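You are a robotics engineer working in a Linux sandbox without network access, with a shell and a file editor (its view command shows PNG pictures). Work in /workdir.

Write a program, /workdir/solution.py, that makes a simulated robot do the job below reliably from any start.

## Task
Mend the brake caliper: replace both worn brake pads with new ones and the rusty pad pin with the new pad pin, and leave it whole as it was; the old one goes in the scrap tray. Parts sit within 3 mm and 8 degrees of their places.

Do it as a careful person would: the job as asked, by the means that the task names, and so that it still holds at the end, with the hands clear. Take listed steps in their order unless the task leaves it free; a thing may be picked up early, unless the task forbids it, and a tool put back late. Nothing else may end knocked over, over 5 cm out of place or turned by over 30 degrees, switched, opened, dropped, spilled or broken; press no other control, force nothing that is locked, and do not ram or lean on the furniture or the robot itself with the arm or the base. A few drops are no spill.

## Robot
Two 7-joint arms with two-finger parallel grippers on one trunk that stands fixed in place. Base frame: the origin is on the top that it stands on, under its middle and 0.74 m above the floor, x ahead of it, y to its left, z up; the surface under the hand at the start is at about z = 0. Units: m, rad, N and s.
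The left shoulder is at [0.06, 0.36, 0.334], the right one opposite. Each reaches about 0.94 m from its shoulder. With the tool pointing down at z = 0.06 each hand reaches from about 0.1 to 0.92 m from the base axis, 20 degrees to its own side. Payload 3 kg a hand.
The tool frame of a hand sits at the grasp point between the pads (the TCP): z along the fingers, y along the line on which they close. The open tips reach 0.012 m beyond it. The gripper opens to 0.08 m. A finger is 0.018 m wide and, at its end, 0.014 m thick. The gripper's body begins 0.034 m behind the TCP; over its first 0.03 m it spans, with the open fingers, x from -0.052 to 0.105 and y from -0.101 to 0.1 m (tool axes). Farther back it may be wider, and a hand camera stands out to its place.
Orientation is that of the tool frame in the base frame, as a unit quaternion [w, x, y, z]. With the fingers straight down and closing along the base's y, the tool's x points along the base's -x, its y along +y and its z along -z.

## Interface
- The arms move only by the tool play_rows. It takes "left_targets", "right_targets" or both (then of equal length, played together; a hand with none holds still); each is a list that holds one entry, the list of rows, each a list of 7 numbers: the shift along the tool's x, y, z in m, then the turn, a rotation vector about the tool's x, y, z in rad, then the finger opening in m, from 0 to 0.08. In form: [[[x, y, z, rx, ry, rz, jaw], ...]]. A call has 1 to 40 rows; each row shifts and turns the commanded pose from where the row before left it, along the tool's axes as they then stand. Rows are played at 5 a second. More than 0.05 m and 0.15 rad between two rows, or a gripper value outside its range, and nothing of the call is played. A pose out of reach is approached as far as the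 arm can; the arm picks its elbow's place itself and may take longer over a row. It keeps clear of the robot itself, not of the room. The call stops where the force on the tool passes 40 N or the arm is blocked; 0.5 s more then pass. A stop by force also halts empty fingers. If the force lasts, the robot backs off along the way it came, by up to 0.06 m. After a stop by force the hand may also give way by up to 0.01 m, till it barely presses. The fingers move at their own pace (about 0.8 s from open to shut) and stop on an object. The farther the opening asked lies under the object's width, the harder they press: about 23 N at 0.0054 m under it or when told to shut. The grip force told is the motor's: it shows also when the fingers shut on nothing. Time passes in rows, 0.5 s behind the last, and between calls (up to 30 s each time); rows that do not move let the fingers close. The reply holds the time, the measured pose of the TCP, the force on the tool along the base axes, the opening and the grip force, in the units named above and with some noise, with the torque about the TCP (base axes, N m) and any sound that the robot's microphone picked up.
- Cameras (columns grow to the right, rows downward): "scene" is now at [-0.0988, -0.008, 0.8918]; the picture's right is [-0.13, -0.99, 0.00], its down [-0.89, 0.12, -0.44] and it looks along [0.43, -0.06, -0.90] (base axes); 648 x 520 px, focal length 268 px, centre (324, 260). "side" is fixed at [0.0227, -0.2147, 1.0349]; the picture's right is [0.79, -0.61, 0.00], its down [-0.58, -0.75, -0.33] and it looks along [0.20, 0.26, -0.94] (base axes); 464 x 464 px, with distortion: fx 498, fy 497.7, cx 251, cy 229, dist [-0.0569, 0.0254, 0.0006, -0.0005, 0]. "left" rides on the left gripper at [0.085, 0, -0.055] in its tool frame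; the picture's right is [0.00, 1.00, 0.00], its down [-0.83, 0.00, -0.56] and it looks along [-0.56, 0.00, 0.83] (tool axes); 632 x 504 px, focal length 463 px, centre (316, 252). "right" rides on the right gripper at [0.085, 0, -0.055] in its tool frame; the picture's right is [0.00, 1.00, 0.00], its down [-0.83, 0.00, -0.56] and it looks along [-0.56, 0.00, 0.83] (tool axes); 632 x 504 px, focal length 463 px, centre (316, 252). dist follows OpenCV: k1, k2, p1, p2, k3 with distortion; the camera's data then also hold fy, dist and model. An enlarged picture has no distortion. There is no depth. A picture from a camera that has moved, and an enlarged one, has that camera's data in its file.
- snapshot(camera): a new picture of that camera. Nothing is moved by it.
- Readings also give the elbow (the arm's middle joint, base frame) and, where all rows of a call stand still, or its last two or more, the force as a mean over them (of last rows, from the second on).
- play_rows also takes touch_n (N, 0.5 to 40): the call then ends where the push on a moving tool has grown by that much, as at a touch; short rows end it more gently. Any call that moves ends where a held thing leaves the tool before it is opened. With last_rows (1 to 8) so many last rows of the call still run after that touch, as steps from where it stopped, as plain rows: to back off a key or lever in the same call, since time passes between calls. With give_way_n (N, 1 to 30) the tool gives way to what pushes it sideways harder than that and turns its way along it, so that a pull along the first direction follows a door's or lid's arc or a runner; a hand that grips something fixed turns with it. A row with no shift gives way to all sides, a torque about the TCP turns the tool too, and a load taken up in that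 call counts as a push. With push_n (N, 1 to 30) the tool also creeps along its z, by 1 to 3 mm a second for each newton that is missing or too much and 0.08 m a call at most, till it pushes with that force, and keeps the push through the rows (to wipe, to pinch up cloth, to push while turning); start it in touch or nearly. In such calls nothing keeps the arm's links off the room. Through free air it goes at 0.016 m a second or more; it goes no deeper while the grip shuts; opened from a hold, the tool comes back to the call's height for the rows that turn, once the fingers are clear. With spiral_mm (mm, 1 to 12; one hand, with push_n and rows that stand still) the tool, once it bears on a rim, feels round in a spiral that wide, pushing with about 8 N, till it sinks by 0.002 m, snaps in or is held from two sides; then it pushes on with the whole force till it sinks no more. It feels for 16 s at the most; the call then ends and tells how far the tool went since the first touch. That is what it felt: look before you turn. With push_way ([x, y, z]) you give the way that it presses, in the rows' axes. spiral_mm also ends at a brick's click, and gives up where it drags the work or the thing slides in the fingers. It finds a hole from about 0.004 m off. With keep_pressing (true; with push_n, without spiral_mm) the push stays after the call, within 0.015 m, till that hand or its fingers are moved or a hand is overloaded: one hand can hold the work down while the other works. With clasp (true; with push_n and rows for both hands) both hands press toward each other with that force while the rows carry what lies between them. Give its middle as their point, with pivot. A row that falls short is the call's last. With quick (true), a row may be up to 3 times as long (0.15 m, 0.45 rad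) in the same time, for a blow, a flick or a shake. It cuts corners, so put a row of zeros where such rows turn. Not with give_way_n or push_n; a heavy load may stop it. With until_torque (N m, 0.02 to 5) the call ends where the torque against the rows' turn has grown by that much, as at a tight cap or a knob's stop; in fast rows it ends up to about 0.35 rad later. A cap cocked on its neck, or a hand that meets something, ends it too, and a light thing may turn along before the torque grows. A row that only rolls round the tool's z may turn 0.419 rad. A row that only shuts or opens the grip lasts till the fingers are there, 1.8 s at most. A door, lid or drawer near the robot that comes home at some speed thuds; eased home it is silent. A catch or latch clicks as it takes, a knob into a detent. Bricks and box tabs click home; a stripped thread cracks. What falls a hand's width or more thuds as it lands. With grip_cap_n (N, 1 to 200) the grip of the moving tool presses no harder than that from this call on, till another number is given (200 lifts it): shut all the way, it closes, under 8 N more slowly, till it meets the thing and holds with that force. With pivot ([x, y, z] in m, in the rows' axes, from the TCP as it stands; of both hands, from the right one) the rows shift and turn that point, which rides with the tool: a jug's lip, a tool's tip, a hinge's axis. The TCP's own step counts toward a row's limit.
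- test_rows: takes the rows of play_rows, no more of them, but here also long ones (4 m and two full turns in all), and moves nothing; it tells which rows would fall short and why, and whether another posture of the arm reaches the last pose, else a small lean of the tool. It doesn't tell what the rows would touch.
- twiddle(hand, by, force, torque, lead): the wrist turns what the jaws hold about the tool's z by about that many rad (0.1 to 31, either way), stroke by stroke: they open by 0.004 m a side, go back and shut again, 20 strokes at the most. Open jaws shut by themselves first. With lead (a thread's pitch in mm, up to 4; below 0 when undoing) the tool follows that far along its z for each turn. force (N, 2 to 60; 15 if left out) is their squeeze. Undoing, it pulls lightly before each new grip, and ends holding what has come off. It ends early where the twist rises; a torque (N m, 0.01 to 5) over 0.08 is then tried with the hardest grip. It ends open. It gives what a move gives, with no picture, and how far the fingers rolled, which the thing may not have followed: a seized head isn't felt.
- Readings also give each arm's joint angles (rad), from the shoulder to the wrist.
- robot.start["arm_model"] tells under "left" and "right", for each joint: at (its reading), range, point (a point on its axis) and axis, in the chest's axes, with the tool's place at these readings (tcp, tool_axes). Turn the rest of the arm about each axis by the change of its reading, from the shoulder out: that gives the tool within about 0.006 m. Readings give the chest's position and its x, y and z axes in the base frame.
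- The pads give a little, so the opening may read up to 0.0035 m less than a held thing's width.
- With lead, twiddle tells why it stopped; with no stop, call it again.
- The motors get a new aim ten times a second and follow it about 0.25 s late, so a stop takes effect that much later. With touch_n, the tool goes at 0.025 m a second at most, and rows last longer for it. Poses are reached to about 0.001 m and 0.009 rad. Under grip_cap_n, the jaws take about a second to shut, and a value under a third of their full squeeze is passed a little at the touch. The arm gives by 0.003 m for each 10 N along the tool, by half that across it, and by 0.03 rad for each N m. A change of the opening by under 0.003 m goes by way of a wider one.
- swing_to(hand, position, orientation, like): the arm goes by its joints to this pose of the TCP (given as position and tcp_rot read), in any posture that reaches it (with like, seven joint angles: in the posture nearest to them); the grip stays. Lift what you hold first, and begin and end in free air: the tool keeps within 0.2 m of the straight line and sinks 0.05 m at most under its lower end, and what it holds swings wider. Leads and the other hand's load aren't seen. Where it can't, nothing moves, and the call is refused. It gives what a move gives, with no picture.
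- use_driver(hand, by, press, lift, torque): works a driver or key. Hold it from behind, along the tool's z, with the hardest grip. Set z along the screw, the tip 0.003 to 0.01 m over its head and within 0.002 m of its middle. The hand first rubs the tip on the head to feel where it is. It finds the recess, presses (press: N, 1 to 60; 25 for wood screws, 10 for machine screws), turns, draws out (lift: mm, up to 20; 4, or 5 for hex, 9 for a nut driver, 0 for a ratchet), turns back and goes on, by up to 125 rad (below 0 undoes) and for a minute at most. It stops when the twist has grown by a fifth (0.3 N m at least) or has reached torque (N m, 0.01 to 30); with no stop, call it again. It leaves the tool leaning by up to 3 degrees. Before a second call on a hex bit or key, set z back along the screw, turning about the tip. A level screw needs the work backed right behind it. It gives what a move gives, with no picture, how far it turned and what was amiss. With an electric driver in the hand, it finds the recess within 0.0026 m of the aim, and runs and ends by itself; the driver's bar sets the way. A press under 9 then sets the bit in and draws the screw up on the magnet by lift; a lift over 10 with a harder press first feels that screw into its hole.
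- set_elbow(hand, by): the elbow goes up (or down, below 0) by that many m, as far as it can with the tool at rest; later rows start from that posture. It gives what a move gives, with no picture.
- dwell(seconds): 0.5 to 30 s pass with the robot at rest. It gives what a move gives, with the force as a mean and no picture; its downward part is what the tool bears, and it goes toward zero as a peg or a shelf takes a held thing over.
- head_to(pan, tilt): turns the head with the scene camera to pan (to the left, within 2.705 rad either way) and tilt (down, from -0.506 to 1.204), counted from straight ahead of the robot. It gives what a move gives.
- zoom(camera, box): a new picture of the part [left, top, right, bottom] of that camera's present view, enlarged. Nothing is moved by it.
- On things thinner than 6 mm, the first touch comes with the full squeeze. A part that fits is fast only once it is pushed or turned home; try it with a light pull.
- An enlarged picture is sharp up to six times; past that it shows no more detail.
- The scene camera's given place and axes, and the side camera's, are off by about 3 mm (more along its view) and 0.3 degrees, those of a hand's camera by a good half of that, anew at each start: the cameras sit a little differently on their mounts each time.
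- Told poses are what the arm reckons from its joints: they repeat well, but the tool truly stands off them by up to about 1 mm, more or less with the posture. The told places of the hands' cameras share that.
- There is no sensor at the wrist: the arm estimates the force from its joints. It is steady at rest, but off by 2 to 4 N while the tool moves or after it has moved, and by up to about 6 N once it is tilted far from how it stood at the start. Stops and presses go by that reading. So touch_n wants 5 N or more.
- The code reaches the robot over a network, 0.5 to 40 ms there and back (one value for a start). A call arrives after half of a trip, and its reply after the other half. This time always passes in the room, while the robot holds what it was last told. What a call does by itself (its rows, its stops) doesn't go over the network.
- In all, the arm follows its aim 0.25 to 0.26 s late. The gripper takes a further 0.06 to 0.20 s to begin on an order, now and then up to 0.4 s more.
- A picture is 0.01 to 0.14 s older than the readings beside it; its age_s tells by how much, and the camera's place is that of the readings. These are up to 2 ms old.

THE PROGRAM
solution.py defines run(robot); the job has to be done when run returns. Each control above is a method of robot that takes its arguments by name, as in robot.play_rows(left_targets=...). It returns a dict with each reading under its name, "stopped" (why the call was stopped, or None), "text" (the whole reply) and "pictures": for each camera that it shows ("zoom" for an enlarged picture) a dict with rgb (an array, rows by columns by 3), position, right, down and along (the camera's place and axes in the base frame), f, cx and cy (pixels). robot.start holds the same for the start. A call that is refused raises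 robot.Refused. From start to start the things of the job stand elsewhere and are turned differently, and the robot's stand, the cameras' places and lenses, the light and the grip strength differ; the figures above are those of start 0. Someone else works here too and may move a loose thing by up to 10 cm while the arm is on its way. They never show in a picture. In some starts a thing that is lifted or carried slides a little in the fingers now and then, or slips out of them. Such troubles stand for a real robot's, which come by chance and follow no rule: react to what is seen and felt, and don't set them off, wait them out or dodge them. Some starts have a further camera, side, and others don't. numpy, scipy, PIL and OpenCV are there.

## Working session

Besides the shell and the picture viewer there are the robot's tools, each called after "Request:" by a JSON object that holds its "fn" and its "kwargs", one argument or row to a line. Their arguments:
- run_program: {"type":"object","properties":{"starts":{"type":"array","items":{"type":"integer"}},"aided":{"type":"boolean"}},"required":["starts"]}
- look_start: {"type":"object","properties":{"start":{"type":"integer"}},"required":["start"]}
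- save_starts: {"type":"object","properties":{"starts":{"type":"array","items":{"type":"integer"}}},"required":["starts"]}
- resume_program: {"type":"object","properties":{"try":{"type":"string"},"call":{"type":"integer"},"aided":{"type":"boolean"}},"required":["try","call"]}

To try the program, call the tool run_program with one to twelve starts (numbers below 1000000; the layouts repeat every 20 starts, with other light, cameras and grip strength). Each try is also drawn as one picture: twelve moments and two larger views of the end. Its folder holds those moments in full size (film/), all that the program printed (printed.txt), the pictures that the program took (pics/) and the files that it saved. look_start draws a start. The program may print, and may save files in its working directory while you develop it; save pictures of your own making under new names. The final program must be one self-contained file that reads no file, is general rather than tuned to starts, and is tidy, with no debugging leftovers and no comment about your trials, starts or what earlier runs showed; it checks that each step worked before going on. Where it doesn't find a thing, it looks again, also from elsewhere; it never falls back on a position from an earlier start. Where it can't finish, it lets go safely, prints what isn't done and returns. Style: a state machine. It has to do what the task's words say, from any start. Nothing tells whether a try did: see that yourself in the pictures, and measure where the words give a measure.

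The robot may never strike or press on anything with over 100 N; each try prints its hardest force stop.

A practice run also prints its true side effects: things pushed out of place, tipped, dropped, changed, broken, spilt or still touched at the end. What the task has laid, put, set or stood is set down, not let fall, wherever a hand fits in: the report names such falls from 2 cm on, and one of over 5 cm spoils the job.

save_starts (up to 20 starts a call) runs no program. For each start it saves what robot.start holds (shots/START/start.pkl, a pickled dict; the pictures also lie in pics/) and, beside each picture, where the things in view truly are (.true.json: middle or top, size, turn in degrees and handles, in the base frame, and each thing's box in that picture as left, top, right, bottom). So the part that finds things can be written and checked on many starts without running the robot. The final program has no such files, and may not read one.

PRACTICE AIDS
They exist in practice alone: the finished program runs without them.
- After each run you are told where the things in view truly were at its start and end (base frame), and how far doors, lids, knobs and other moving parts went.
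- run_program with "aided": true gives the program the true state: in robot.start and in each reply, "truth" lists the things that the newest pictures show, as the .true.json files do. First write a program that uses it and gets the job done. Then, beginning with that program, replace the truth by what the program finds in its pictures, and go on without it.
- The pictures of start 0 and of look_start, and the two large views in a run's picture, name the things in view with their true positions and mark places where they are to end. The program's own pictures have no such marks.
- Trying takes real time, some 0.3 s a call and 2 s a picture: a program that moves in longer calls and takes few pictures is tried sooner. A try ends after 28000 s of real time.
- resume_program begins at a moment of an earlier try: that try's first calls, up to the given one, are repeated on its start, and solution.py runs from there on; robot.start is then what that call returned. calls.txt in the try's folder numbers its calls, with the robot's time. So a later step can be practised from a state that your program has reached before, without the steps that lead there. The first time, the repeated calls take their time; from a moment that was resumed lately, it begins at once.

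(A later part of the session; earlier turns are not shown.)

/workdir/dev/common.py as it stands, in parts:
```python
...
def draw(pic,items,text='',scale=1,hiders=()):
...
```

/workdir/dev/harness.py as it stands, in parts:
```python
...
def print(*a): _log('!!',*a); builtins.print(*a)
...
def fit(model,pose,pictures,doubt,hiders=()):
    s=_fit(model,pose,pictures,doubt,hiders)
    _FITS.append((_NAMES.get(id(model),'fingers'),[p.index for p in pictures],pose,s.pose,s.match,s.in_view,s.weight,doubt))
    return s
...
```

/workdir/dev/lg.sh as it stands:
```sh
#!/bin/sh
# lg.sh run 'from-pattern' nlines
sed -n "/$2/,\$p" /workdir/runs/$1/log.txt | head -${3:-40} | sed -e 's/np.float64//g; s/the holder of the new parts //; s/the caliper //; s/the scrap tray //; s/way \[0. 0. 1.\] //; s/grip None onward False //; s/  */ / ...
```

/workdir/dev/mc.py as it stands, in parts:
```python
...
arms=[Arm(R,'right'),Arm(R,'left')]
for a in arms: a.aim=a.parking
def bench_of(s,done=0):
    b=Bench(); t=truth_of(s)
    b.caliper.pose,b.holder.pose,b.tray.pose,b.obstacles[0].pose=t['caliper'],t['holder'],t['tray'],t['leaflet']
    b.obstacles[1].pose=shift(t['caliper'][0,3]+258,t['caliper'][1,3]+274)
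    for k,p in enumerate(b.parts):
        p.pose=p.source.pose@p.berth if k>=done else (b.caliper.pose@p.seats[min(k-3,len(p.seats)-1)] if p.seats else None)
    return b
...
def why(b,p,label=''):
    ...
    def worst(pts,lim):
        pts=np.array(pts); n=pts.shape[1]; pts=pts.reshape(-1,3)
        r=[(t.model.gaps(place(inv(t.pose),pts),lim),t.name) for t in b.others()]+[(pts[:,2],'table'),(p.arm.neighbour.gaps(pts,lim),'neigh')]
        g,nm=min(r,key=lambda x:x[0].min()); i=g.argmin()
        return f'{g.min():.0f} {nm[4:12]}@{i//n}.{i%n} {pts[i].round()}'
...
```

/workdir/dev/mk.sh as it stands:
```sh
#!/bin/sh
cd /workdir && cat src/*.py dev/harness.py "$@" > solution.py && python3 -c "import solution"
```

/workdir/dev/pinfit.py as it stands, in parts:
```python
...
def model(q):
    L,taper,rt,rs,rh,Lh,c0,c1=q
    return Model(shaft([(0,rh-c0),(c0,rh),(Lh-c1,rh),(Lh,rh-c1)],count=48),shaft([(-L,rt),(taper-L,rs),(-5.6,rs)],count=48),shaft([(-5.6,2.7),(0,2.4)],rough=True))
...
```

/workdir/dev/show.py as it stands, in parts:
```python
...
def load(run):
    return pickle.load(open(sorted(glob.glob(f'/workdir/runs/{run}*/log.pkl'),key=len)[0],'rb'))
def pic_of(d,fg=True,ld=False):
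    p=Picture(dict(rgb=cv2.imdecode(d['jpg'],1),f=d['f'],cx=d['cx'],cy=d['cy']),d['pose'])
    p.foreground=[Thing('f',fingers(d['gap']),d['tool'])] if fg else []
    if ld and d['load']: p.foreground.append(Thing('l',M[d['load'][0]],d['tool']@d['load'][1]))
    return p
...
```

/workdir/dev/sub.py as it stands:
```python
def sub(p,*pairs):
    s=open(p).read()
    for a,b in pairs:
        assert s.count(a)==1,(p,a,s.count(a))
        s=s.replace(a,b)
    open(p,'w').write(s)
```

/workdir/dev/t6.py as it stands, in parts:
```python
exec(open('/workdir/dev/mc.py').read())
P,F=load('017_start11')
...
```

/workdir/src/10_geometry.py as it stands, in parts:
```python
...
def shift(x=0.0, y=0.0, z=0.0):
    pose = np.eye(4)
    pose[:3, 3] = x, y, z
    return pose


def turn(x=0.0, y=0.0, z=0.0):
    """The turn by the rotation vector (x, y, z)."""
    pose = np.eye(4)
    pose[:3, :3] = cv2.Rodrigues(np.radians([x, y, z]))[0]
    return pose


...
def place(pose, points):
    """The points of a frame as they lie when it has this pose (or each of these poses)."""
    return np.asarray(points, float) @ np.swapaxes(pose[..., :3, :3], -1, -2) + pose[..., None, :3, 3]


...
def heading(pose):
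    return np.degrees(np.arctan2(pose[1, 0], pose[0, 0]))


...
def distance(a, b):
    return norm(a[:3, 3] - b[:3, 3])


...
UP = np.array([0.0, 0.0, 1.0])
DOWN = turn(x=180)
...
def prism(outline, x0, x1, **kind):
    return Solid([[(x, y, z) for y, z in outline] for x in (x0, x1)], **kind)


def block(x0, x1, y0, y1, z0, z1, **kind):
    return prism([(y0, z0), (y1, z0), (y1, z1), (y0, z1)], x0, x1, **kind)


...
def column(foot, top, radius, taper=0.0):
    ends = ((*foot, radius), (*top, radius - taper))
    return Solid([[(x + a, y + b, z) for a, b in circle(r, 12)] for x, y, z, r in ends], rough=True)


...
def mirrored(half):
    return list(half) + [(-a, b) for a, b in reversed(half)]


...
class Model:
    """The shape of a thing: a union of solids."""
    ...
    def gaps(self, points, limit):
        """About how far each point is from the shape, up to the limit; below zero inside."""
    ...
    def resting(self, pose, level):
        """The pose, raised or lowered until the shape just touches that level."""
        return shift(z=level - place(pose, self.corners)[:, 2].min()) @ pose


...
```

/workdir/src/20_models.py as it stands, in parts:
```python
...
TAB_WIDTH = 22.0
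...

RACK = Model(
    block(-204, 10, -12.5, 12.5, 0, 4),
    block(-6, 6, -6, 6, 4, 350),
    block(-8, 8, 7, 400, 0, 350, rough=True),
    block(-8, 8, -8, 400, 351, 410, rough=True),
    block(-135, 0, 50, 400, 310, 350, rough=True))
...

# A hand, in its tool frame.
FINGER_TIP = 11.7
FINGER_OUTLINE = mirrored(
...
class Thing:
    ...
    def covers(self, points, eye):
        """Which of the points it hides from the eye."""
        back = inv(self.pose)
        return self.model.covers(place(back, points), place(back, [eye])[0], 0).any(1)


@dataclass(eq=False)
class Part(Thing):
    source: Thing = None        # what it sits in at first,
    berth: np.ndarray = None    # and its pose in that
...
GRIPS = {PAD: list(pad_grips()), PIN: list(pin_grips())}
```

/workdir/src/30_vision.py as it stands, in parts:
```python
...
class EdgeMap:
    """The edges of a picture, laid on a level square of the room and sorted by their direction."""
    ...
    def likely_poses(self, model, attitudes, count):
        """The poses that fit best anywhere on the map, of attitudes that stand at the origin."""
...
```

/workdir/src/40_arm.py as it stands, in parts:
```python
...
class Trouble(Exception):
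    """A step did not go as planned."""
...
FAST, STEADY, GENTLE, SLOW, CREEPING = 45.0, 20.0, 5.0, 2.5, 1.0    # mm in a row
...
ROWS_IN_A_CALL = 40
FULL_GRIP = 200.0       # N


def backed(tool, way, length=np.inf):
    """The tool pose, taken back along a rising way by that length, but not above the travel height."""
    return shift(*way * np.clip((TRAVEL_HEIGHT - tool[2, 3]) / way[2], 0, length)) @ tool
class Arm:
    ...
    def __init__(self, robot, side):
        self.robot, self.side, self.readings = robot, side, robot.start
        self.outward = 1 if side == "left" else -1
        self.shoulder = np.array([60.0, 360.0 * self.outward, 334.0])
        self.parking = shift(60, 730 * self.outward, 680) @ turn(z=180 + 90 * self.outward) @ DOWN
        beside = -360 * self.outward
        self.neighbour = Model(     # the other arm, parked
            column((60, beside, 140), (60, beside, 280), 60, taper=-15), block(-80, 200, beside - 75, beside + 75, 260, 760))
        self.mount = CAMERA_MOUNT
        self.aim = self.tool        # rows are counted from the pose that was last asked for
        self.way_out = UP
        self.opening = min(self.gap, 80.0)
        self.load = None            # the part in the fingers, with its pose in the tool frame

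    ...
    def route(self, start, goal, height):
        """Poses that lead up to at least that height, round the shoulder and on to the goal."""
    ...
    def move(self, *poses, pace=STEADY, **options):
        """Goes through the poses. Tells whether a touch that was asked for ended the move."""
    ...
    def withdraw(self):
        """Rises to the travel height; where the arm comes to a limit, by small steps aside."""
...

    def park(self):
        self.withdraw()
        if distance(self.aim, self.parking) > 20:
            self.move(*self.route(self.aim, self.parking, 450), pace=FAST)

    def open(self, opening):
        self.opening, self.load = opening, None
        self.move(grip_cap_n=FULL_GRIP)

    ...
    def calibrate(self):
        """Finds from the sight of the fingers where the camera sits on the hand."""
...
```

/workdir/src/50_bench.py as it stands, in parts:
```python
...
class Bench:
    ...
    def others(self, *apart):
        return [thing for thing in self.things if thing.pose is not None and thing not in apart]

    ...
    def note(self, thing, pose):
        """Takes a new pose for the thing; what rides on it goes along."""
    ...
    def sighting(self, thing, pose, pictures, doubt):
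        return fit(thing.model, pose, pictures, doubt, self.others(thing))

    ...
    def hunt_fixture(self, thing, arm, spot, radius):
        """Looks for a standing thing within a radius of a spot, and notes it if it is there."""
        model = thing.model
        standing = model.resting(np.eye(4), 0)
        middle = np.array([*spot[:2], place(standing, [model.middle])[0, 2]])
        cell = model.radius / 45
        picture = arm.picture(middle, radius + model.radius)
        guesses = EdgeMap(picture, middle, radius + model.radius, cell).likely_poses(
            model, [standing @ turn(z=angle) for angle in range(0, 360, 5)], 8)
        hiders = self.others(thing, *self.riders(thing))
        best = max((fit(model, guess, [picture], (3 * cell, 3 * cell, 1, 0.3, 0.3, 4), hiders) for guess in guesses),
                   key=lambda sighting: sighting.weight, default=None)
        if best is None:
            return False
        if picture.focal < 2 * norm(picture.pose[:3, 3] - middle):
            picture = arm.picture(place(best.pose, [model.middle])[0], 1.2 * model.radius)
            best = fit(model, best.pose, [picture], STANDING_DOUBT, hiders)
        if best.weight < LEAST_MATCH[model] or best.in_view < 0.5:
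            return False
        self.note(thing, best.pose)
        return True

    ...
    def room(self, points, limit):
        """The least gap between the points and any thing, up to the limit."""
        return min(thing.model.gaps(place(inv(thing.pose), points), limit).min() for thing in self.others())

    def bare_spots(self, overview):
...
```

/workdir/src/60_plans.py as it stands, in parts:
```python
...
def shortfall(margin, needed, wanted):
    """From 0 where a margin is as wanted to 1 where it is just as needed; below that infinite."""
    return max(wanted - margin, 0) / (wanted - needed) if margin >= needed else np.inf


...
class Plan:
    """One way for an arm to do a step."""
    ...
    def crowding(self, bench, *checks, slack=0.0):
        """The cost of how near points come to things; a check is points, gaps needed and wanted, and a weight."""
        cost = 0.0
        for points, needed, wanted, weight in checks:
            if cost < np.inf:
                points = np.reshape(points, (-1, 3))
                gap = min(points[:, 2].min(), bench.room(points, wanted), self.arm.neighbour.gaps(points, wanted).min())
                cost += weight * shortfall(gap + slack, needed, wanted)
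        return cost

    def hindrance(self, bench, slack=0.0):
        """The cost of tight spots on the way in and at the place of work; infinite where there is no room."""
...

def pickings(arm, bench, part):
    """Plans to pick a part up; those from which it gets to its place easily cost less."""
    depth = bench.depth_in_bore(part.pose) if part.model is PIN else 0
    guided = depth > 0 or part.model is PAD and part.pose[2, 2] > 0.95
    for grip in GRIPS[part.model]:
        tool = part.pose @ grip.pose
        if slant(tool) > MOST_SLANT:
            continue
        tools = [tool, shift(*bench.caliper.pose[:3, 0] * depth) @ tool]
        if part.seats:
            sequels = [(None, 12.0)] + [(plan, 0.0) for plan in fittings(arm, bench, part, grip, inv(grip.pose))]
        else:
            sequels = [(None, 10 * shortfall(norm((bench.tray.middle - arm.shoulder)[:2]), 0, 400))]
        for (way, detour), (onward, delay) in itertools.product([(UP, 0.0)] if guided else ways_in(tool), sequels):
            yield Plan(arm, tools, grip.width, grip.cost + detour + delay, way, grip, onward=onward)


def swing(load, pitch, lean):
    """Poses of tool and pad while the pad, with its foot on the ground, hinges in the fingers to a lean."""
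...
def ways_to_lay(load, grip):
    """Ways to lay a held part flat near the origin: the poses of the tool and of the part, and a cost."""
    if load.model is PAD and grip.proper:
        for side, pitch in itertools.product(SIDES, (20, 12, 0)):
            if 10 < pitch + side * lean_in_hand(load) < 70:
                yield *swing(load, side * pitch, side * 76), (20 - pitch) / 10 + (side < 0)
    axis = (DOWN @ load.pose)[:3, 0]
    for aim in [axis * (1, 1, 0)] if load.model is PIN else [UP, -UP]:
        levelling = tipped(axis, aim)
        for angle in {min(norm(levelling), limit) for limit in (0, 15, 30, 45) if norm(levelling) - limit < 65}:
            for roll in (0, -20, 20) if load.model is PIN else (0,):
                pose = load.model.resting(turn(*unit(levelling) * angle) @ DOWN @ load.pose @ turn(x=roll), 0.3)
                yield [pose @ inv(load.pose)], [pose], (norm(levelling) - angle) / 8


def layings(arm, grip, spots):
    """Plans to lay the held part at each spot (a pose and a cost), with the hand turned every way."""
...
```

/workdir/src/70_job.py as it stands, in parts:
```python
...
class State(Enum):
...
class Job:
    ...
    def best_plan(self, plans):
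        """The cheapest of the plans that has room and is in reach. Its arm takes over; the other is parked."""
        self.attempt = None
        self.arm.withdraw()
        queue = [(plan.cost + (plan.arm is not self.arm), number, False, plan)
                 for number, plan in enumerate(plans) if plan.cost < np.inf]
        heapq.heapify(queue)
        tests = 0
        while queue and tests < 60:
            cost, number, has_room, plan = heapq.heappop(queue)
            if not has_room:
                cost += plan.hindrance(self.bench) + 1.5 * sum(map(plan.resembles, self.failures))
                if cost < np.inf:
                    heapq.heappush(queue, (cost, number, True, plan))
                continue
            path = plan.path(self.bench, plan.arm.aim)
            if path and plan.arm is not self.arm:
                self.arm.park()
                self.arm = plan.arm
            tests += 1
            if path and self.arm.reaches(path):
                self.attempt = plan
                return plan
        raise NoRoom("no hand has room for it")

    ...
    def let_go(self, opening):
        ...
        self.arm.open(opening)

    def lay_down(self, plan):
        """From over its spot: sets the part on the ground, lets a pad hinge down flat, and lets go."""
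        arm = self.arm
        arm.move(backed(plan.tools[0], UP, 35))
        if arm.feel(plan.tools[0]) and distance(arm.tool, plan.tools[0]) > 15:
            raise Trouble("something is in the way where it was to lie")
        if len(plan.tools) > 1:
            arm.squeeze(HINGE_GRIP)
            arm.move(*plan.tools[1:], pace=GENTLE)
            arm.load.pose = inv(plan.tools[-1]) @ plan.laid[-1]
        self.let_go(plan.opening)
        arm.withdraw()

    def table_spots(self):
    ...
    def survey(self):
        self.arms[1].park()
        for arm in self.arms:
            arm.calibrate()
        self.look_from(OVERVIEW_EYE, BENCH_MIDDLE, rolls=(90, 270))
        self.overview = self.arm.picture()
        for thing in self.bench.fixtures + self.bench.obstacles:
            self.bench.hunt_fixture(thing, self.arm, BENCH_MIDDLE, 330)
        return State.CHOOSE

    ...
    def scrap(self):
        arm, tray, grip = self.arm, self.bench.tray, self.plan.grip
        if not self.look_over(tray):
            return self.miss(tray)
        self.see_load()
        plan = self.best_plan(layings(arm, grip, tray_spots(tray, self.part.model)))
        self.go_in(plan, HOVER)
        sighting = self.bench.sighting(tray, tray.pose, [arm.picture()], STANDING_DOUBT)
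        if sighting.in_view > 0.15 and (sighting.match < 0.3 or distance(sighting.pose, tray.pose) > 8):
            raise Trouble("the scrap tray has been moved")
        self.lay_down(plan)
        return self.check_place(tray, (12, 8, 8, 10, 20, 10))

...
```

```bash
cd /workdir && cat > /tmp/e.py <<'EOF'
exec(open('/workdir/dev/sub.py').read())
sub('/workdir/src/40_arm.py',('''        self.parking = shift(60, 730 * self.outward, 680) @ turn(z=180 + 90 * self.outward) @ DOWN
        beside = -360 * self.outward
        self.neighbour = Model(     # the other arm, parked
            column((60, beside, 140), (60, beside, 280), 60, taper=-15), block(-80, 200, beside - 75, beside + 75, 260, 760))
''','''        self.ready = shift(*self.shoulder[:2]) @ READY
        self.neighbour = Thing("the other arm", PARKED_ARM,
                               shift(*self.shoulder[:2] * (1, -1)) @ turn(z=-PARKING_TURN * self.outward))
        self.parked = False
'''),
('''    def park(self):
        self.withdraw()
        if distance(self.aim, self.parking) > 20:
            self.move(*self.route(self.aim, self.parking, 450), pace=FAST)
''','''    def swing(self, angle):
        """Goes by the joints to the ready posture, turned outward by an angle."""
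        pose = shift(*self.shoulder[:2]) @ turn(z=angle * self.outward) @ READY
        try:
            self.readings = self.robot.swing_to(
                hand=self.side, position=(pose[:3, 3] / 1000).tolist(), like=[-angle * np.pi / 180, *READY_JOINTS],
                orientation=np.roll(Rotation.from_matrix(pose[:3, :3]).as_quat(), 1).tolist())
        except self.robot.Refused as refusal:
            raise Trouble(f"the {self.side} arm cannot swing: {refusal}") from refusal
        self.aim, self.parked = self.tool, angle > 0

    def park(self):
        if not self.parked:
            self.withdraw()
            self.move(*self.route(self.aim, self.ready, 480), pace=FAST)
            self.swing(PARKING_TURN)

    def unpark(self):
        if self.parked:
            self.swing(0)
'''),
('''FULL_GRIP = 200.0       # N
''','''FULL_GRIP = 200.0       # N
READY = shift(480, 0, 600) @ turn(z=180) @ DOWN     # the tool of an arm that stands ready, seen from its foot
READY_JOINTS = (-0.17, 0.0, 1.57, 0.0, 1.74, 0.0)   # all but the first
PARKING_TURN = 100.0
'''))
sub('/workdir/src/20_models.py',('''# A hand, in its tool frame.
''','''# An arm in the ready posture, with the origin under its shoulder.
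PARKED_ARM = Model(
    prism(mirrored([(60, 520), (132, 380), (132, 290), (58, 140)]), -58, 58),
    block(-92, 60, -60, 60, 400, 600),
    block(-50, 540, -120, 120, 600, 900))

# A hand, in its tool frame.
'''),
('''        back = inv(self.pose)
        return self.model.covers(place(back, points), place(back, [eye])[0], 0).any(1)
''','''        back = inv(self.pose)
        return self.model.covers(place(back, points), place(back, [eye])[0], 0).any(1)

    def gap(self, points, limit):
        """The least gap between it and the points, up to the limit."""
        return self.model.gaps(place(inv(self.pose), points), limit).min()
'''))
sub('/workdir/src/50_bench.py',('''        return min(thing.model.gaps(place(inv(thing.pose), points), limit).min() for thing in self.others())
''','''        return min(thing.gap(points, limit) for thing in self.others())
'''))
sub('/workdir/src/60_plans.py',('self.arm.neighbour.gaps(points, wanted).min())','self.arm.neighbour.gap(points, wanted))'),
('''            sequels = [(None, 10 * shortfall(norm((bench.tray.middle - arm.shoulder)[:2]), 0, 400))]
''','''            sequels = [(None, scrapping)]
'''),
('''    for grip in GRIPS[part.model]:
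        tool = part.pose @ grip.pose
''','''    scrapping = 0 if part.seats else cost_to_reach_into(arm, bench, bench.tray)
    for grip in GRIPS[part.model]:
        tool = part.pose @ grip.pose
'''),
('''def pickings(arm, bench, part):
''','''def cost_to_reach_into(arm, bench, tray):
    plans = [Plan(arm, [spot @ shift(z=20) @ turn(z=yaw) @ DOWN], TAB_WIDTH, 0.0, UP)
             for spot, _ in tray_spots(tray, PAD) for yaw in range(0, 360, 45)]
    return np.mean(sorted(min(plan.cost + plan.hindrance(bench), 10) for plan in plans)[:8])


def pickings(arm, bench, part):
'''))
sub('/workdir/src/70_job.py',('''            path = plan.path(self.bench, plan.arm.aim)
            if path and plan.arm is not self.arm:
                self.arm.park()
                self.arm = plan.arm
            tests += 1
''','''            if plan.arm is not self.arm:
                self.arm.park()
                self.arm = plan.arm
            self.arm.unpark()
            path = plan.path(self.bench, self.arm.aim)
            tests += 1
'''),
('''        self.arms[1].park()
        for arm in self.arms:
            arm.calibrate()
''','''        for arm in self.arms:
            arm.calibrate()
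            if arm is not self.arm:
                arm.park()
'''),
('''        self.let_go(plan.opening)
        self.bench.note(part, tool(0, 0.5) @ inv(arm.tool) @ part.pose)
''','''        self.bench.note(part, tool(0, 0.5) @ arm.load.pose)
        arm.open(plan.opening)
'''))
sub('/workdir/dev/mc.py',('a.aim=a.parking','a.aim=a.ready'),("(p.arm.neighbour.gaps(pts,lim),'neigh')","(PARKED_ARM.gaps(place(inv(p.arm.neighbour.pose),pts),lim),'    neigh')"))
EOF
python3 /tmp/e.py; cat > dev/t7.py <<'EOF'
exec(open('/workdir/dev/mc.py').read())
runs=[os.path.basename(r) for r in sorted(glob.glob('/workdir/runs/01[67]_*'))]
OV=[]
for r in runs:
    P,F=load(r); s=int(r.split('start')[1]); OV.append((s,P[2]))
pickle.dump(OV,open('/workdir/dev/ov.pkl','wb'))
for s,d in OV:
    b=bench_of(s); rack=b.obstacles[1]; true=rack.pose; rack.pose=None
    for p in b.parts: p.pose=None
    pic=pic_of(d); model=RACK
    middle=np.array([350,0,model.middle[2]]); cell=model.radius/45
    t=time.time()
    G=EdgeMap(pic,middle,330+model.radius,cell).likely_poses(model,[turn(z=a) for a in range(0,360,5)],100)
    ok=[b.room(place(g,model.corners),1)>-5 for g in G]
    rank=[i for i,g in enumerate(G) if distance(g,true)<15 and abs(heading(g))<8]
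    sg=fit(model,true,[pic],(3*cell,3*cell,1,.3,.3,4),b.others())
    print(s,'rank',rank,'after filter',[sum(ok[:i]) for i in rank],f'true w {sg.weight:.2f} v {sg.in_view:.2f} merit {sg.merit:.0f}',sg.pose[:2,3]-true[:2,3],'| others',[(round(x.weight,2),round(x.in_view,2),round(x.merit)) for x in [fit(model,g,[pic],(3*cell,3*cell,1,.3,.3,4),b.others()) for g,o in zip(G,ok) if o][:4]])
EOF
python3 dev/t7.py | sed 's/np.float..//g'
```

```text
0 rank [] after filter [] true w 0.74 v 0.92 merit 112 [-3.89 -1.  ] | others [((0.09), (0.98), -37), ((0.89), (0.64), 37), (0.0, 0.0, 0), ((0.57), (0.78), 35)]
1 rank [] after filter [] true w 0.69 v 0.79 merit 88 [-0.32 -3.38] | others [((0.58), (0.95), 52), ((0.06), (0.66), -11), ((0.3), (0.96), 9), ((0.22), (0.99), -5)]
10 rank [] after filter [] true w 0.69 v 0.69 merit 76 [ 0.49 -1.78] | others [((0.08), (0.97), -24), ((0.27), (0.94), 4), ((0.28), (0.95), 5), ((0.2), (0.89), -7)]
11 rank [] after filter [] true w 0.69 v 0.76 merit 85 [1.78 0.86] | others [((0.1), (0.38), -7), ((0.2), (0.41), -2), ((0.38), (0.52), 10), ((0.16), (0.71), -10)]
2 rank [] after filter [] true w 0.73 v 0.75 merit 91 [-1.17  2.11] | others [((0.54), (0.74), 30), ((0.5), (0.7), 21), ((0.18), (0.6), -5), ((0.29), (1.0), 2)]
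3 rank [] after filter [] true w 0.69 v 0.77 merit 84 [-0.03  1.33] | others [(0.0, 0.0, 0), (0.0, 0.0, 0), ((0.13), (0.99), -15), ((0.37), (0.64), 14)]
7 rank [] after filter [] true w 0.74 v 0.82 merit 101 [-0.21 -3.44] | others [((0.25), (0.99), 0), ((0.13), (0.79), -18), ((0.32), (0.58), 8), ((0.09), (0.81), -9)]
8 rank [] after filter [] true w 0.71 v 0.79 merit 91 [-2.1  -1.38] | others [((0.21), (0.75), -4), ((0.17), (1.0), -5), ((0.21), (0.81), -4), ((0.13), (0.68), -7)]
0 rank [] after filter [] true w 0.76 v 0.91 merit 115 [-4.12 -1.19] | others [((0.5), (0.78), 29), (0.0, 0.0, 0), ((0.11), (0.61), -9), ((0.22), (0.82), -7)]
1 rank [] after filter [] true w 0.70 v 0.79 merit 89 [ 0.8  -2.81] | others [((0.15), (1.0), -12), ((0.12), (0.86), -21), ((0.45), (0.94), 36), ((0.27), (0.91), 1)]
11 rank [] after filter [] true w 0.69 v 0.75 merit 82 [1.63 1.37] | others [((0.74), (0.3), 12), ((0.14), (0.97), -12), ((0.32), (0.47), 5), ((0.18), (0.89), -6)]
6 rank [34] after filter [np.int64(26)] true w 0.68 v 0.80 merit 86 [0.42 1.69] | others [((0.56), (0.98), 61), ((0.2), (0.99), -12), ((0.36), (0.95), 17), ((0.19), (0.88), -10)]
```

```bash
cd /workdir && grep -n "def swing\|def unpark\|PARKED_ARM =\|def cost_to_reach_into" src/*.py; cat > dev/t7.py <<'EOF'
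exec(open('/workdir/dev/mc.py').read())
OV=pickle.load(open('/workdir/dev/ov.pkl','rb'))
for H in (60,130):
  model=Model(block(-204, 10, -12.5, 12.5, 0, 4),block(-6, 6, -6, 6, 4, H),
    block(-6, 6, 7, 400, 0, 410, rough=True),block(-135, 0, 50, 400, 310, 350, rough=True))
  for s,d in OV:
    b=bench_of(s); rack=b.obstacles[1]; true=rack.pose; rack.pose=None
    for p in b.parts: p.pose=None
    pic=pic_of(d)
    middle=np.array([350,0,model.middle[2]]); cell=model.radius/45
    t=time.time()
    G=EdgeMap(pic,middle,330+model.radius,cell).likely_poses(model,[turn(z=a) for a in range(0,360,5)],60)
    ok=[bool(b.room(place(g,model.edges[:,0]),1)>0) for g in G]
    rank=[i for i,g in enumerate(G) if distance(g,true)<15 and abs(heading(g))<8]
    print(H,s,'rank',rank,'after filter',[sum(ok[:i]) for i in rank],end=' | ')
  print()
EOF
python3 dev/t7.py
```

```text
src/20_models.py:81:PARKED_ARM = Model(
src/40_arm.py:153:    def swing(self, angle):
src/40_arm.py:170:    def unpark(self):
src/60_plans.py:127:def cost_to_reach_into(arm, bench, tray):
src/60_plans.py:151:def swing(load, pitch, lean):
60 0 rank [] after filter [] | 60 1 rank [12] after filter [12] | 60 10 rank [10] after filter [8] | 60 11 rank [3] after filter [1] | 60 2 rank [2] after filter [1] | 60 3 rank [12] after filter [1] | 60 7 rank [15] after filter [13] | 60 8 rank [3] after filter [2] | 60 0 rank [38] after filter [16] | 60 1 rank [9] after filter [9] | 60 11 rank [5] after filter [1] | 60 6 rank [18] after filter [15] | 
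130 0 rank [] after filter [] | 130 1 rank [] after filter [] | 130 10 rank [] after filter [] | 130 11 rank [] after filter [] | 130 2 rank [] after filter [] | 130 3 rank [] after filter [] | 130 7 rank [39] after filter [18] | 130 8 rank [] after filter [] | 130 0 rank [] after filter [] | 130 1 rank [44] after filter [24] | 130 11 rank [6] after filter [2] | 130 6 rank [] after filter [] | 
```

```bash
cd /workdir && cat > dev/t7.py <<'EOF'
exec(open('/workdir/dev/mc.py').read())
OV=pickle.load(open('/workdir/dev/ov.pkl','rb'))
for H in (8,30):
  model=Model(block(-204, 10, -12.5, 12.5, 0, 4),block(-6, 6, -6, 6, 4, H))
  for s,d in OV:
    b=bench_of(s); rack=b.obstacles[1]; true=rack.pose; rack.pose=None
    for p in b.parts: p.pose=None
    pic=pic_of(d)
    middle=np.array([350,0,model.middle[2]]); cell=model.radius/45
    t=time.time()
    E=EdgeMap(pic,middle,380+model.radius,cell)
    G=E.likely_poses(model,[turn(z=a) for a in range(0,360,5)],60)
    ok=[bool(b.room(place(g,model.edges[:,0]),1)>0) for g in G]
    rank=[i for i,g in enumerate(G) if distance(g,true)<15 and abs(heading(g))<8]
    print(s,rank,[sum(ok[:i]) for i in rank],end=' | ')
    if s==0: im=draw(pic,[(model,g) for g in G[:6]]+[(RACK,true)]); L=np.clip(E.layers.max(0)*255,0,255).astype(np.uint8)
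  print()
cv2.imwrite('dev/out.png',np.hstack([im,cv2.cvtColor(cv2.resize(L,(504,504)),cv2.COLOR_GRAY2BGR)]))
EOF
python3 dev/t7.py
```

```text
0 [1] [1] | 1 [1] [1] | 10 [3] [3] | 11 [1] [1] | 2 [1, 54] [1, 9] | 3 [1] [1] | 7 [4] [4] | 8 [1, 34] [1, 12] | 0 [1] [1] | 1 [10] [10] | 11 [2] [1] | 6 [10] [10] | 
0 [] [] | 1 [5] [5] | 10 [49] [20] | 11 [3] [2] | 2 [18] [1] | 3 [4] [1] | 7 [16] [12] | 8 [] [] | 0 [] [] | 1 [9] [9] | 11 [8] [1] | 6 [9] [9] | 
```

View /workdir/dev/out.png

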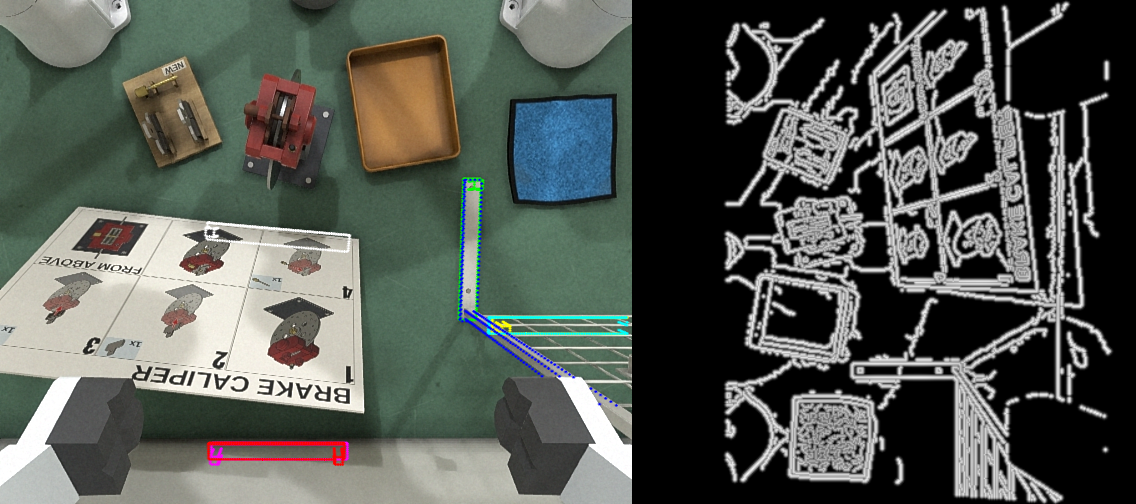

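```bash
cd /workdir && cat > /tmp/e.py <<'EOF'
exec(open('/workdir/dev/sub.py').read())
sub('/workdir/src/20_models.py',('''RACK = Model(
    block(-204, 10, -12.5, 12.5, 0, 4),
''','''RACK_FOOT = Model(block(-204, 10, -12.5, 12.5, 0, 4))
RACK = Model(
    *RACK_FOOT.bodies,
'''))
sub('/workdir/src/50_bench.py',('''        model = thing.model
        standing = model.resting(np.eye(4), 0)
        middle = np.array([*spot[:2], place(standing, [model.middle])[0, 2]])
        cell = model.radius / 45
        picture = arm.picture(middle, radius + model.radius)
        guesses = EdgeMap(picture, middle, radius + model.radius, cell).likely_poses(
            model, [standing @ turn(z=angle) for angle in range(0, 360, 5)], 8)
''','''        model, sought = thing.model, RACK_FOOT if thing.model is RACK else thing.model
        standing = model.resting(np.eye(4), 0)
        middle = np.array([*spot[:2], place(standing, [sought.middle])[0, 2]])
        cell = sought.radius / 45
        picture = arm.picture(middle, radius + model.radius)
        guesses = EdgeMap(picture, middle, radius + model.radius, cell).likely_poses(
            sought, [standing @ turn(z=angle) for angle in range(0, 360, 5)], max(8, radius // 14))
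'''),('key=lambda sighting: sighting.weight, default=None)','key=lambda sighting: sighting.merit, default=None)'))
sub('/workdir/src/60_plans.py',('def swing(load, pitch, lean):','def hinging(load, pitch, lean):'),('yield *swing(','yield *hinging('))
sub('/workdir/src/70_job.py',('''        plan = self.best_plan(layings(arm, grip, tray_spots(tray, self.part.model)))
''','''        try:
            plan = self.best_plan(layings(arm, grip, tray_spots(tray, self.part.model)))
        except NoRoom:
            return State.SET_ASIDE
'''))
EOF
python3 /tmp/e.py; dev/mk.sh
```

```text
(no output)
```

Request:
{"fn": "run_program", "kwargs": {
  "starts": [0,1,6,11],
  "aided": true
}}

```text
start 0: the program ran to its end; ended at 537 s after 429 calls; force stops 0; side effects: none; picture: runs/019_start0/film.png
truly, at the start (base frame, m): new brake pad middle [0.229, -0.221, 0.044], turned -68.0 degrees; new brake pad middle [0.211, -0.175, 0.044], turned -68.0 degrees; new pad pin middle [0.162, -0.223, 0.027], turned 57.0 degrees; worn brake pad middle [0.233, -0.047, 0.168], turned -105.0 degrees; worn brake pad middle [0.237, -0.033, 0.168], turned 75.0 degrees; rusty pad pin middle [0.233, -0.046, 0.181], turned -105.0 degrees; scrap tray top [0.188, 0.125, 0.004], turned -80.0 degrees; brake leaflet middle [0.452, -0.155, 0.133], turned -97.0 degrees
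truly, at the end (base frame, m): new brake pad middle [0.234, -0.046, 0.168], turned -105.0 degrees; new brake pad middle [0.237, -0.033, 0.168], turned 75.0 degrees; new pad pin middle [0.233, -0.046, 0.181], turned -17.0 degrees; worn brake pad middle [0.145, 0.143, 0.009], turned 100.0 degrees; worn brake pad middle [0.221, 0.154, 0.009], turned 102.0 degrees; rusty pad pin middle [0.19, 0.124, 0.009], turned -54.0 degrees; scrap tray top [0.188, 0.125, 0.004], turned -80.0 degrees
FIT_PIN, the new pin: its tip missed the bore
Done: the new pads and the new pin are in the caliper, the old ones in the scrap tray.

start 1: the program ran to its end; ended at 341 s after 238 calls; force stops 1, the hardest at 40 N; side effects: none; picture: runs/019_start1/film.png
truly, at the start (base frame, m): new brake pad middle [0.185, -0.202, 0.044], turned -71.0 degrees; new brake pad middle [0.169, -0.154, 0.044], turned -71.0 degrees; new pad pin middle [0.118, -0.199, 0.027], turned 54.0 degrees; worn brake pad middle [0.283, -0.097, 0.168], turned -105.0 degrees; worn brake pad middle [0.287, -0.083, 0.168], turned 75.0 degrees; rusty pad pin middle [0.283, -0.096, 0.181], turned -105.0 degrees; scrap tray top [0.319, 0.064, 0.004], turned -88.0 degrees; brake leaflet middle [0.566, -0.204, 0.133], turned -102.0 degrees; scrap tray middle [0.319, 0.064, 0.015], turned -88.0 degrees
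truly, at the end (base frame, m): new brake pad middle [0.416, -0.136, 0.005], turned -88.0 degrees; new brake pad middle [0.169, -0.154, 0.044], turned -71.0 degrees; new pad pin middle [0.118, -0.199, 0.027], turned 49.0 degrees; worn brake pad middle [0.358, 0.042, 0.009], turned 93.0 degrees; worn brake pad middle [0.282, 0.039, 0.009], turned 94.0 degrees; rusty pad pin middle [0.319, 0.1, 0.009], turned -58.0 degrees; scrap tray top [0.319, 0.064, 0.004], turned -88.0 degrees
SET_ASIDE, the first new pad: something is in the way where it was to lie
SET_ASIDE, the first new pad: the left arm was stopped: stopped in row 11 (left hand): the force on the tool passed its limit at 40 N (the readings are from after the stop); the commanded pose is now the measured one
APPROACH, the first new pad: it does not lie as it seemed to
APPROACH, the first new pad: no hand has room for it
APPROACH, the first new pad: no hand has room for it
APPROACH, the first new pad: no hand has room for it
APPROACH, the first new pad: no hand has room for it
APPROACH, the first new pad: no hand has room for it
APPROACH, the first new pad: no hand has room for it
APPROACH, the first new pad: no hand has room for it
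Not done: the first new pad is not in its seat; the second new pad is not in its seat; the new pin is not in its seat.

start 6: the program ran to its end; ended at 338 s after 286 calls; force stops 0; side effects: none; picture: runs/019_start6/film.png
truly, at the start (base frame, m): new brake pad middle [0.339, -0.261, 0.044], turned -78.0 degrees; new brake pad middle [0.329, -0.212, 0.044], turned -78.0 degrees; new pad pin middle [0.273, -0.252, 0.027], turned 49.0 degrees; worn brake pad middle [0.283, -0.097, 0.168], turned -105.0 degrees; worn brake pad middle [0.287, -0.083, 0.168], turned 75.0 degrees; rusty pad pin middle [0.283, -0.096, 0.181], turned -105.0 degrees; scrap tray top [0.311, 0.089, 0.004], turned -109.0 degrees; brake leaflet middle [0.564, -0.166, 0.133], turned -89.0 degrees
truly, at the end (base frame, m): new brake pad middle [0.283, -0.096, 0.168], turned -105.0 degrees; new brake pad middle [0.287, -0.083, 0.168], turned 75.0 degrees; new pad pin middle [0.283, -0.096, 0.181], turned 174.0 degrees; worn brake pad middle [0.341, 0.054, 0.009], turned -119.0 degrees; worn brake pad middle [0.268, 0.075, 0.009], turned -108.0 degrees; rusty pad pin middle [0.322, 0.12, 0.009], turned -88.0 degrees; scrap tray top [0.311, 0.089, 0.004], turned -109.0 degrees
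Done: the new pads and the new pin are in the caliper, the old ones in the scrap tray.

start 11: the program ran to its end; ended at 548 s after 504 calls; force stops 0; side effects: none; picture: runs/019_start11/film.png
truly, at the start (base frame, m): new brake pad middle [0.168, -0.064, 0.044], turned -105.0 degrees; new brake pad middle [0.181, -0.016, 0.044], turned -105.0 degrees; new pad pin middle [0.114, -0.026, 0.027], turned 21.0 degrees; worn brake pad middle [0.283, 0.053, 0.168], turned -105.0 degrees; worn brake pad middle [0.287, 0.067, 0.168], turned 75.0 degrees; rusty pad pin middle [0.283, 0.054, 0.181], turned -105.0 degrees; scrap tray top [0.192, 0.198, 0.004], turned -70.0 degrees; brake leaflet middle [0.481, -0.048, 0.133], turned -96.0 degrees
truly, at the end (base frame, m): new brake pad middle [0.284, 0.054, 0.168], turned -105.0 degrees; new brake pad middle [0.286, 0.066, 0.168], turned 75.0 degrees; new pad pin middle [0.241, -0.181, 0.005], turned -17.0 degrees; worn brake pad middle [0.229, 0.211, 0.009], turned 20.0 degrees; worn brake pad middle [0.164, 0.196, 0.009], turned -55.0 degrees; rusty pad pin middle [0.218, 0.143, 0.009], turned -72.0 degrees; scrap tray top [0.192, 0.198, 0.004], turned -70.0 degrees
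DRAW_OUT, the second worn pad: it slipped out of the fingers
SEARCH, the second worn pad: the right arm was stopped: stopped in row 2 (right hand): the held thing left the tool; the commanded pose is now the measured one
SEARCH: the new pin is nowhere to be seen
Not done: the new pin is not in its seat.
```

```bash
cd /workdir; grep -h "wire rack" runs/019_*/log.txt | cut -c1-150; dev/lg.sh 019_start1 'APPROACH the first new' 62 200
```

```text
    hunt_fixture the wire rack RACK -> True w 0.71 m 0.72 v 0.93 pic [12] d [ 0.7  1.  -3.1 -0.   0.  -0. ] at [489.3 232.7  -4.2] cpu 0.6
    hunt_fixture the wire rack RACK -> True w 0.67 m 0.69 v 0.79 pic [12] d [ 0.4  0.4 -1.6 -0.   0.  -0. ] at [542.2 181.2  -2.3] cpu 0.9
    hunt_fixture the wire rack RACK -> True w 0.66 m 0.69 v 0.76 pic [12] d [ 0.3  0.6 -1.2  0.   0.   0. ] at [545.7 336.4  -2.4] cpu 0.6
    hunt_fixture the wire rack RACK -> True w 0.68 m 0.70 v 0.80 pic [12] d [ 0.   0.1 -0.3  0.   0.  -0. ] at [543.  185.2  -0.6] cpu 0.8
[179s call 142] APPROACH the first new pad
 plan left cost 18.0+1.1 at [187.1 -206.9 76.5] head 19 slant 15 roll -58 grip (4, 5, False) onward False tests 1 cpu 4.9
 confirm HOLDER True w 0.53 m 0.57 v 0.62 pic [43] d [-3.1 2.3 -0.8 0. -0.1 -0.2] at [153.9 -185.8 0.2]
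 confirm the first new pad PAD True w 0.62 m 0.63 v 0.88 pic [44] d [-0.2 -0.5 0.6 0.4 0.3 -0.8] at [185.8 -203.9 56.8]
[191s call 148] GRASP the first new pad
 l 195.5 {'touch_n': 12.0} p [187.3 -203.7 77.3] F [0.4 -1.9 0.4] gap 16.0 0.1 []
 l 196.4 G p [187.3 -203.7 77.3] F [0.5 -2. 0.7] gap 3.6 35.9 []
[196s call 151] DRAW_OUT the first new pad
 see_load [3.3 -0. -19.7 11.8 -11.8 -89.5] PAD True w 0.78 m 0.78 v 1.00 pic [45] d [0.3 -0.3 0.1 0.1 -0.2 -0. ] at [185.9 -204.1 279.7]
[202s call 155] FIT_PAD the first new pad
 plan left cost 1.7+0.0 at [230.3 -119.1 317.4] head 30 slant 19 roll -23 tests 1
 hunt_fixture CALIPER True w 0.50 m 0.51 v 0.91 pic [47] d [-0. 0. 0.3 -0. -0. -0. ] at [285.4 -90.3 181.6] cpu 0.9
 see_load [3.4 0. -19.7 11.7 -11.8 -89.6] PAD True w 0.73 m 0.73 v 1.00 pic [48] d [-0. 0.2 -0.1 -0.2 -0. -0.1] at [238.6 -114.5 300.2]
 no plan; tests 0
[205s call 162] SET_ASIDE the first new pad
 plan left cost 11.7+0.0 at [438.6 -97. 62.5] head 90 slant 30 roll -10 tests 1 cpu 0.4
 l 215.9 {'touch_n': 12.0} p [437.9 -96.6 92.9] F [-0.1 -0.8 0.1] gap 3.6 35.6 ['TOUCH']
!! SET_ASIDE, the first new pad: something is in the way where it was to lie
[216s call 168] DRAW_OUT the first new pad
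 see_load [3.4 -0.1 -19.8 11.5 -12. -89.3] PAD True w 0.67 m 0.67 v 0.96 pic [49] d [0.2 0. 0. -0.2 -0.4 0.4] at [428.1 -93.9 282.5]
[221s call 172] FIT_PAD the first new pad
 plan left cost 1.7+0.0 at [283.9 -152.5 317.4] head 90 slant 19 roll 24 tests 1
 hunt_fixture CALIPER True w 0.53 m 0.54 v 0.89 pic [51] d [0. 0. 0.3 0. -0. 0.1] at [285.1 -89.6 182.2] cpu 0.8
 see_load [3.4 -0. -19.7 11.8 -12. -89.6] PAD True w 0.74 m 0.74 v 1.00 pic [52] d [-0.1 -0. 0. 0.5 0.2 -0.3] at [284. -142.3 299.8]
 no plan; tests 0
[225s call 179] SET_ASIDE the first new pad
 plan left cost 11.8+0.0 at [468.5 -67. 62.5] head 90 slant 30 roll -13 tests 1 cpu 0.4
 l 230.9 {} p [468.6 -67. 128.5] F [0.1 -0.9 -0.2] gap 3.6 36.1 ['stopped in row 11 (left hand): the force on the tool passed its limit at 40 N (the readings are from after the stop); the commanded po
!! SET_ASIDE, the first new pad: the left arm was stopped: stopped in row 11 (left hand): the force on the tool passed its limit at 40 N (the readings are from after the stop); the commanded pose is n
[231s call 182] DRAW_OUT the first new pad
 see_load [3.4 -0.2 -19.8 11.6 -12.2 -89. ] PAD True w 0.72 m 0.73 v 0.92 pic [53] d [0.2 -0.1 -0.1 0.3 -0.2 0.6] at [458.2 -64.5 282.5]
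[236s call 186] FIT_PAD the first new pad
 plan left cost 1.7+0.0 at [283.6 -151.9 317.4] head 90 slant 19 roll 24 tests 1
 hunt_fixture CALIPER True w 0.53 m 0.54 v 0.90 pic [55] d [-0. -0. 0.3 0. -0. -0.1] at [285.1 -89.7 182.1] cpu 0.7
 see_load [3.7 -0.1 -19.2 11.6 -12.2 -89.3] PAD True w 0.76 m 0.76 v 1.00 pic [56] d [-0.2 0.2 0.1 -0.2 0.2 -0.5] at [283.9 -142.3 299.8]
 no plan; tests 0
[239s call 193] SET_ASIDE the first new pad
 plan left cost 12.1+0.0 at [412.7 -138.2 62.3] head 0 slant 30 roll -71 tests 1 cpu 0.8
 l 252.2 {'touch_n': 12.0} p [412.9 -138.7 62.1] F [0.1 -0.9 -0.5] gap 3.6 35.8 []
 l 253.7 G p [412.8 -138.7 62.1] F [-0.1 -1.2 0.4] gap 15.7 0.0 []
[257s call 201] SEARCH the first new pad
 plan right cost 3.2+0.0 at [176. -178.9 314.6] head -150 slant 26 roll -64 tests 1 cpu 0.2
 hunt_fixture HOLDER True w 0.60 m 0.60 v 1.00 pic [58] d [0. -0. -0.2 -0. -0. 0. ] at [153.5 -186.8 1.3] cpu 0.5
 plan right cost 2.3+0.0 at [364.1 107.8 308.9] head -152 slant 33 roll -70 tests 1
 hunt_fixture TRAY True w 0.68 m 0.68 v 1.00 pic [60] d [-0.1 0.1 0.3 0. 0. 0. ] at [318.8 63.8 -0. ] cpu 0.3
 plan right cost 2.1+0.0 at [461.1 -99.9 390.8] head -150 slant 30 roll -48 tests 1
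 hunt_part the first new pad PAD True w 0.52 m 0.54 v 0.75 pic [65] d [0.1 0.6 -1.1 -2.1 0.6 0.2] at [284. -94.2 179. ] cpu 2.0
 plan right cost 2.4+0.0 at [454.3 -38.2 402.5] head 143 slant 26 roll -114 tests 1
 find_part the first new pad true [[416, -136, 5], [169, -154, 44]] PAD True w 0.53 m 0.53 v 1.00 pic [62, 66] d [1.3 1.3 -0.1 0.3 -1.6 1.9] at [411. -150. 4.] cpu 2.1
[290s call 230] APPROACH the first new pad
 plan right cost 19.2+3.4 at [420.4 -116.5 14. ] head -106 slant 40 roll -27 way [0.1 0.3 0.9] grip (60.0, 4.0, False) onward False tests 1 cpu 3.9
 confirm the first new pad PAD True w 0.73 m 0.73 v 1.00 pic [67] d [-3.1 -1.2 -0.6 -0. 3.5 -0.4] at [412.4 -149.6 2.4]
!! APPROACH, the first new pad: it does not lie as it seemed to
[302s call 235] APPROACH the first new pad
 no plan; tests 0 cpu 4.0
!! APPROACH, the first new pad: no hand has room for it
[306s call 236] APPROACH the first new pad
 no plan; tests 0 cpu 4.1
!! APPROACH, the first new pad: no hand has room for it
[306s call 236] APPROACH the first new pad
 no plan; tests 0 cpu 4.0
!! APPROACH, the first new pad: no hand has room for it
```

```bash
cd /workdir && dev/lg.sh 019_start11 'DRAW_OUT the second worn' 9 220; echo ....; dev/lg.sh 019_start11 'APPROACH the new pin' 34 200
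```

```text
[134s call 110] DRAW_OUT the second worn pad
!! DRAW_OUT, the second worn pad: it slipped out of the fingers
[136s call 111] SEARCH the second worn pad
 r 136.5 {} p [287.1 67.7 239. ] F [-1. -0.4 0.1] gap 0.0 32.1 ['stopped in row 2 (right hand): the held thing left the tool; the commanded pose is now the measured one']
!! SEARCH, the second worn pad: the right arm was stopped: stopped in row 2 (right hand): the held thing left the tool; the commanded pose is now the measured one
[136s call 112] SEARCH the second worn pad
 plan right cost 2.1+0.0 at [154.4 -7.1 310.4] head -121 slant 26 roll -58 tests 1
 hunt_fixture HOLDER True w 0.58 m 0.58 v 1.00 pic [36] d [0. 0. -0.1 -0. -0. -0. ] at [151.1 -33.2 0.8] cpu 0.5
 plan right cost 2.5+0.4 at [224.4 217.3 309.3] head 178 slant 28 roll -109 tests 1
....
[339s call 283] APPROACH the new pin
 plan left cost 17.0+4.2 at [115.7 -26.6 34.4] head -14 slant 16 roll -87 grip (63.4, 4, False) onward False tests 1 cpu 23.8
 confirm HOLDER True w 0.56 m 0.63 v 0.52 pic [85] d [0.1 0.2 -0.4 0. -0. 0.2] at [151.2 -34. 0. ]
 confirm the new pin PIN True w 0.69 m 0.69 v 0.96 pic [86] d [-0.1 -0.7 -0.5 0.1 -0. 0. ] at [109.4 -40.5 26. ]
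[387s call 292] GRASP the new pin
 l 391.3 {'touch_n': 12.0} p [115.1 -26.4 34.1] F [-0.9 -1. 0.4] gap 75.1 0.1 []
 l 392.8 G p [115.2 -26.4 33.9] F [0.5 -1. 0.8] gap 61.8 43.9 []
[393s call 295] DRAW_OUT the new pin
 see_load [-0.5 -15.5 -6.6 -3.6 -3.5 -91.2] PIN True w 0.72 m 0.73 v 0.92 pic [87] d [-0.2 -0.3 0.4 0. -0.2 0.1] at [107.4 -40.1 292.9]
[399s call 299] FIT_PIN the new pin
 plan left cost 1.9+0.0 at [232. 27.8 319.5] head 30 slant 19 roll -28 tests 1
 hunt_fixture CALIPER True w 0.43 m 0.43 v 1.00 pic [89] d [-0.1 -0. 0.1 -0. -0. 0. ] at [285.5 60.7 182. ] cpu 0.9
 see_load [-0.3 -15.4 -6.5 -3.6 -3.5 -91. ] PIN True w 0.71 m 0.72 v 0.93 pic [90] d [-0. 0.2 0.1 0. -0. 0.3] at [241.5 15.1 313.8]
 no plan; tests 0
[404s call 306] SET_ASIDE the new pin
 plan left cost 4.9+0.0 at [240. -180.1 12.7] head 0 slant 0 roll -63 tests 1 cpu 0.3
 l 415.4 {'touch_n': 12.0} p [240.3 -180.7 12.6] F [-1. 0.6 -0.9] gap 61.8 44.1 []
 l 416.3 G p [240.4 -180.7 12.8] F [-0.7 0.4 -0.6] gap 75.9 0.1 []
[420s call 314] SEARCH the new pin
 plan left cost 3.3+0.0 at [133.5 -92.9 307.5] head 92 slant 33 roll 40 tests 1
 hunt_fixture HOLDER True w 0.75 m 0.75 v 1.00 pic [92] d [0. 0. -0.1 -0. -0. -0. ] at [150.3 -33.2 0.5] cpu 0.5
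 plan left cost 1.8+0.0 at [180.6 171.2 312.4] head 91 slant 27 roll 24 tests 1
 hunt_fixture TRAY True w 0.71 m 0.71 v 1.00 pic [94] d [-0. 0.2 0.4 0. 0. -0. ] at [192.8 198.7 -0.3] cpu 0.3
 plan left cost 3.0+0.0 at [285.9 -179.6 389.2] head -180 slant 30 roll 105 tests 1
 hunt_part the new pin PIN True w 0.27 m 0.27 v 1.00 pic [100] d [-0.3 -1.3 0. 1.1 3.3 -1.1] at [193.7 -102.1 14.3] cpu 1.2
 hunt_part the new pin PIN True w 0.28 m 0.29 v 0.86 pic [105] d [1.2 0.3 -0.8 16. -3.9 -3.3] at [175.4 -73.8 20.6] cpu 1.4
 find_part the new pin true [[241, -181, 5]] PIN False w 0.28 m 0.29 v 0.86 pic [105] d [1.2 0.3 -0.8 16. -3.9 -3.3] at [175.4 -73.8 20.6] cpu 2.5
 plan left cost 3.0+0.0 at [411.9 -156.9 383.5] head -146 slant 40 roll 122 tests 1
 hunt_part the new pin PIN True w 0.30 m 0.30 v 1.00 pic [108] d [0.1 0.8 0.6 2.9 7.1 -6.5] at [212. -91.1 16.8] cpu 1.0
 hunt_part the new pin PIN True w 0.39 m 0.39 v 1.00 pic [115] d [0.2 -0.8 0.5 -5.4 4.4 1.6] at [232.2 -23.3 22.2] cpu 1.4
 find_part the new pin true [[241, -181, 5]] PIN False w 0.39 m 0.39 v 1.00 pic [115] d [0.2 -0.8 0.5 -5.4 4.4 1.6] at [232.2 -23.3 22.2] cpu 2.4
 plan left cost 2.5+0.0 at [280.3 -69. 394.8] head 145 slant 26 roll 68 tests 1
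 hunt_part the new pin PIN True w 0.25 m 0.25 v 0.98 pic [121] d [-0.2 -0.4 0.3 -0.6 -3.7 1.2] at [201.3 -80.8 14.3] cpu 1.4
 hunt_part the new pin PIN True w 0.23 m 0.24 v 0.82 pic [126] d [-0.8 -0.3 -2.2 -4.9 1.2 0.6] at [165. -71.3 21.4] cpu 1.6
```

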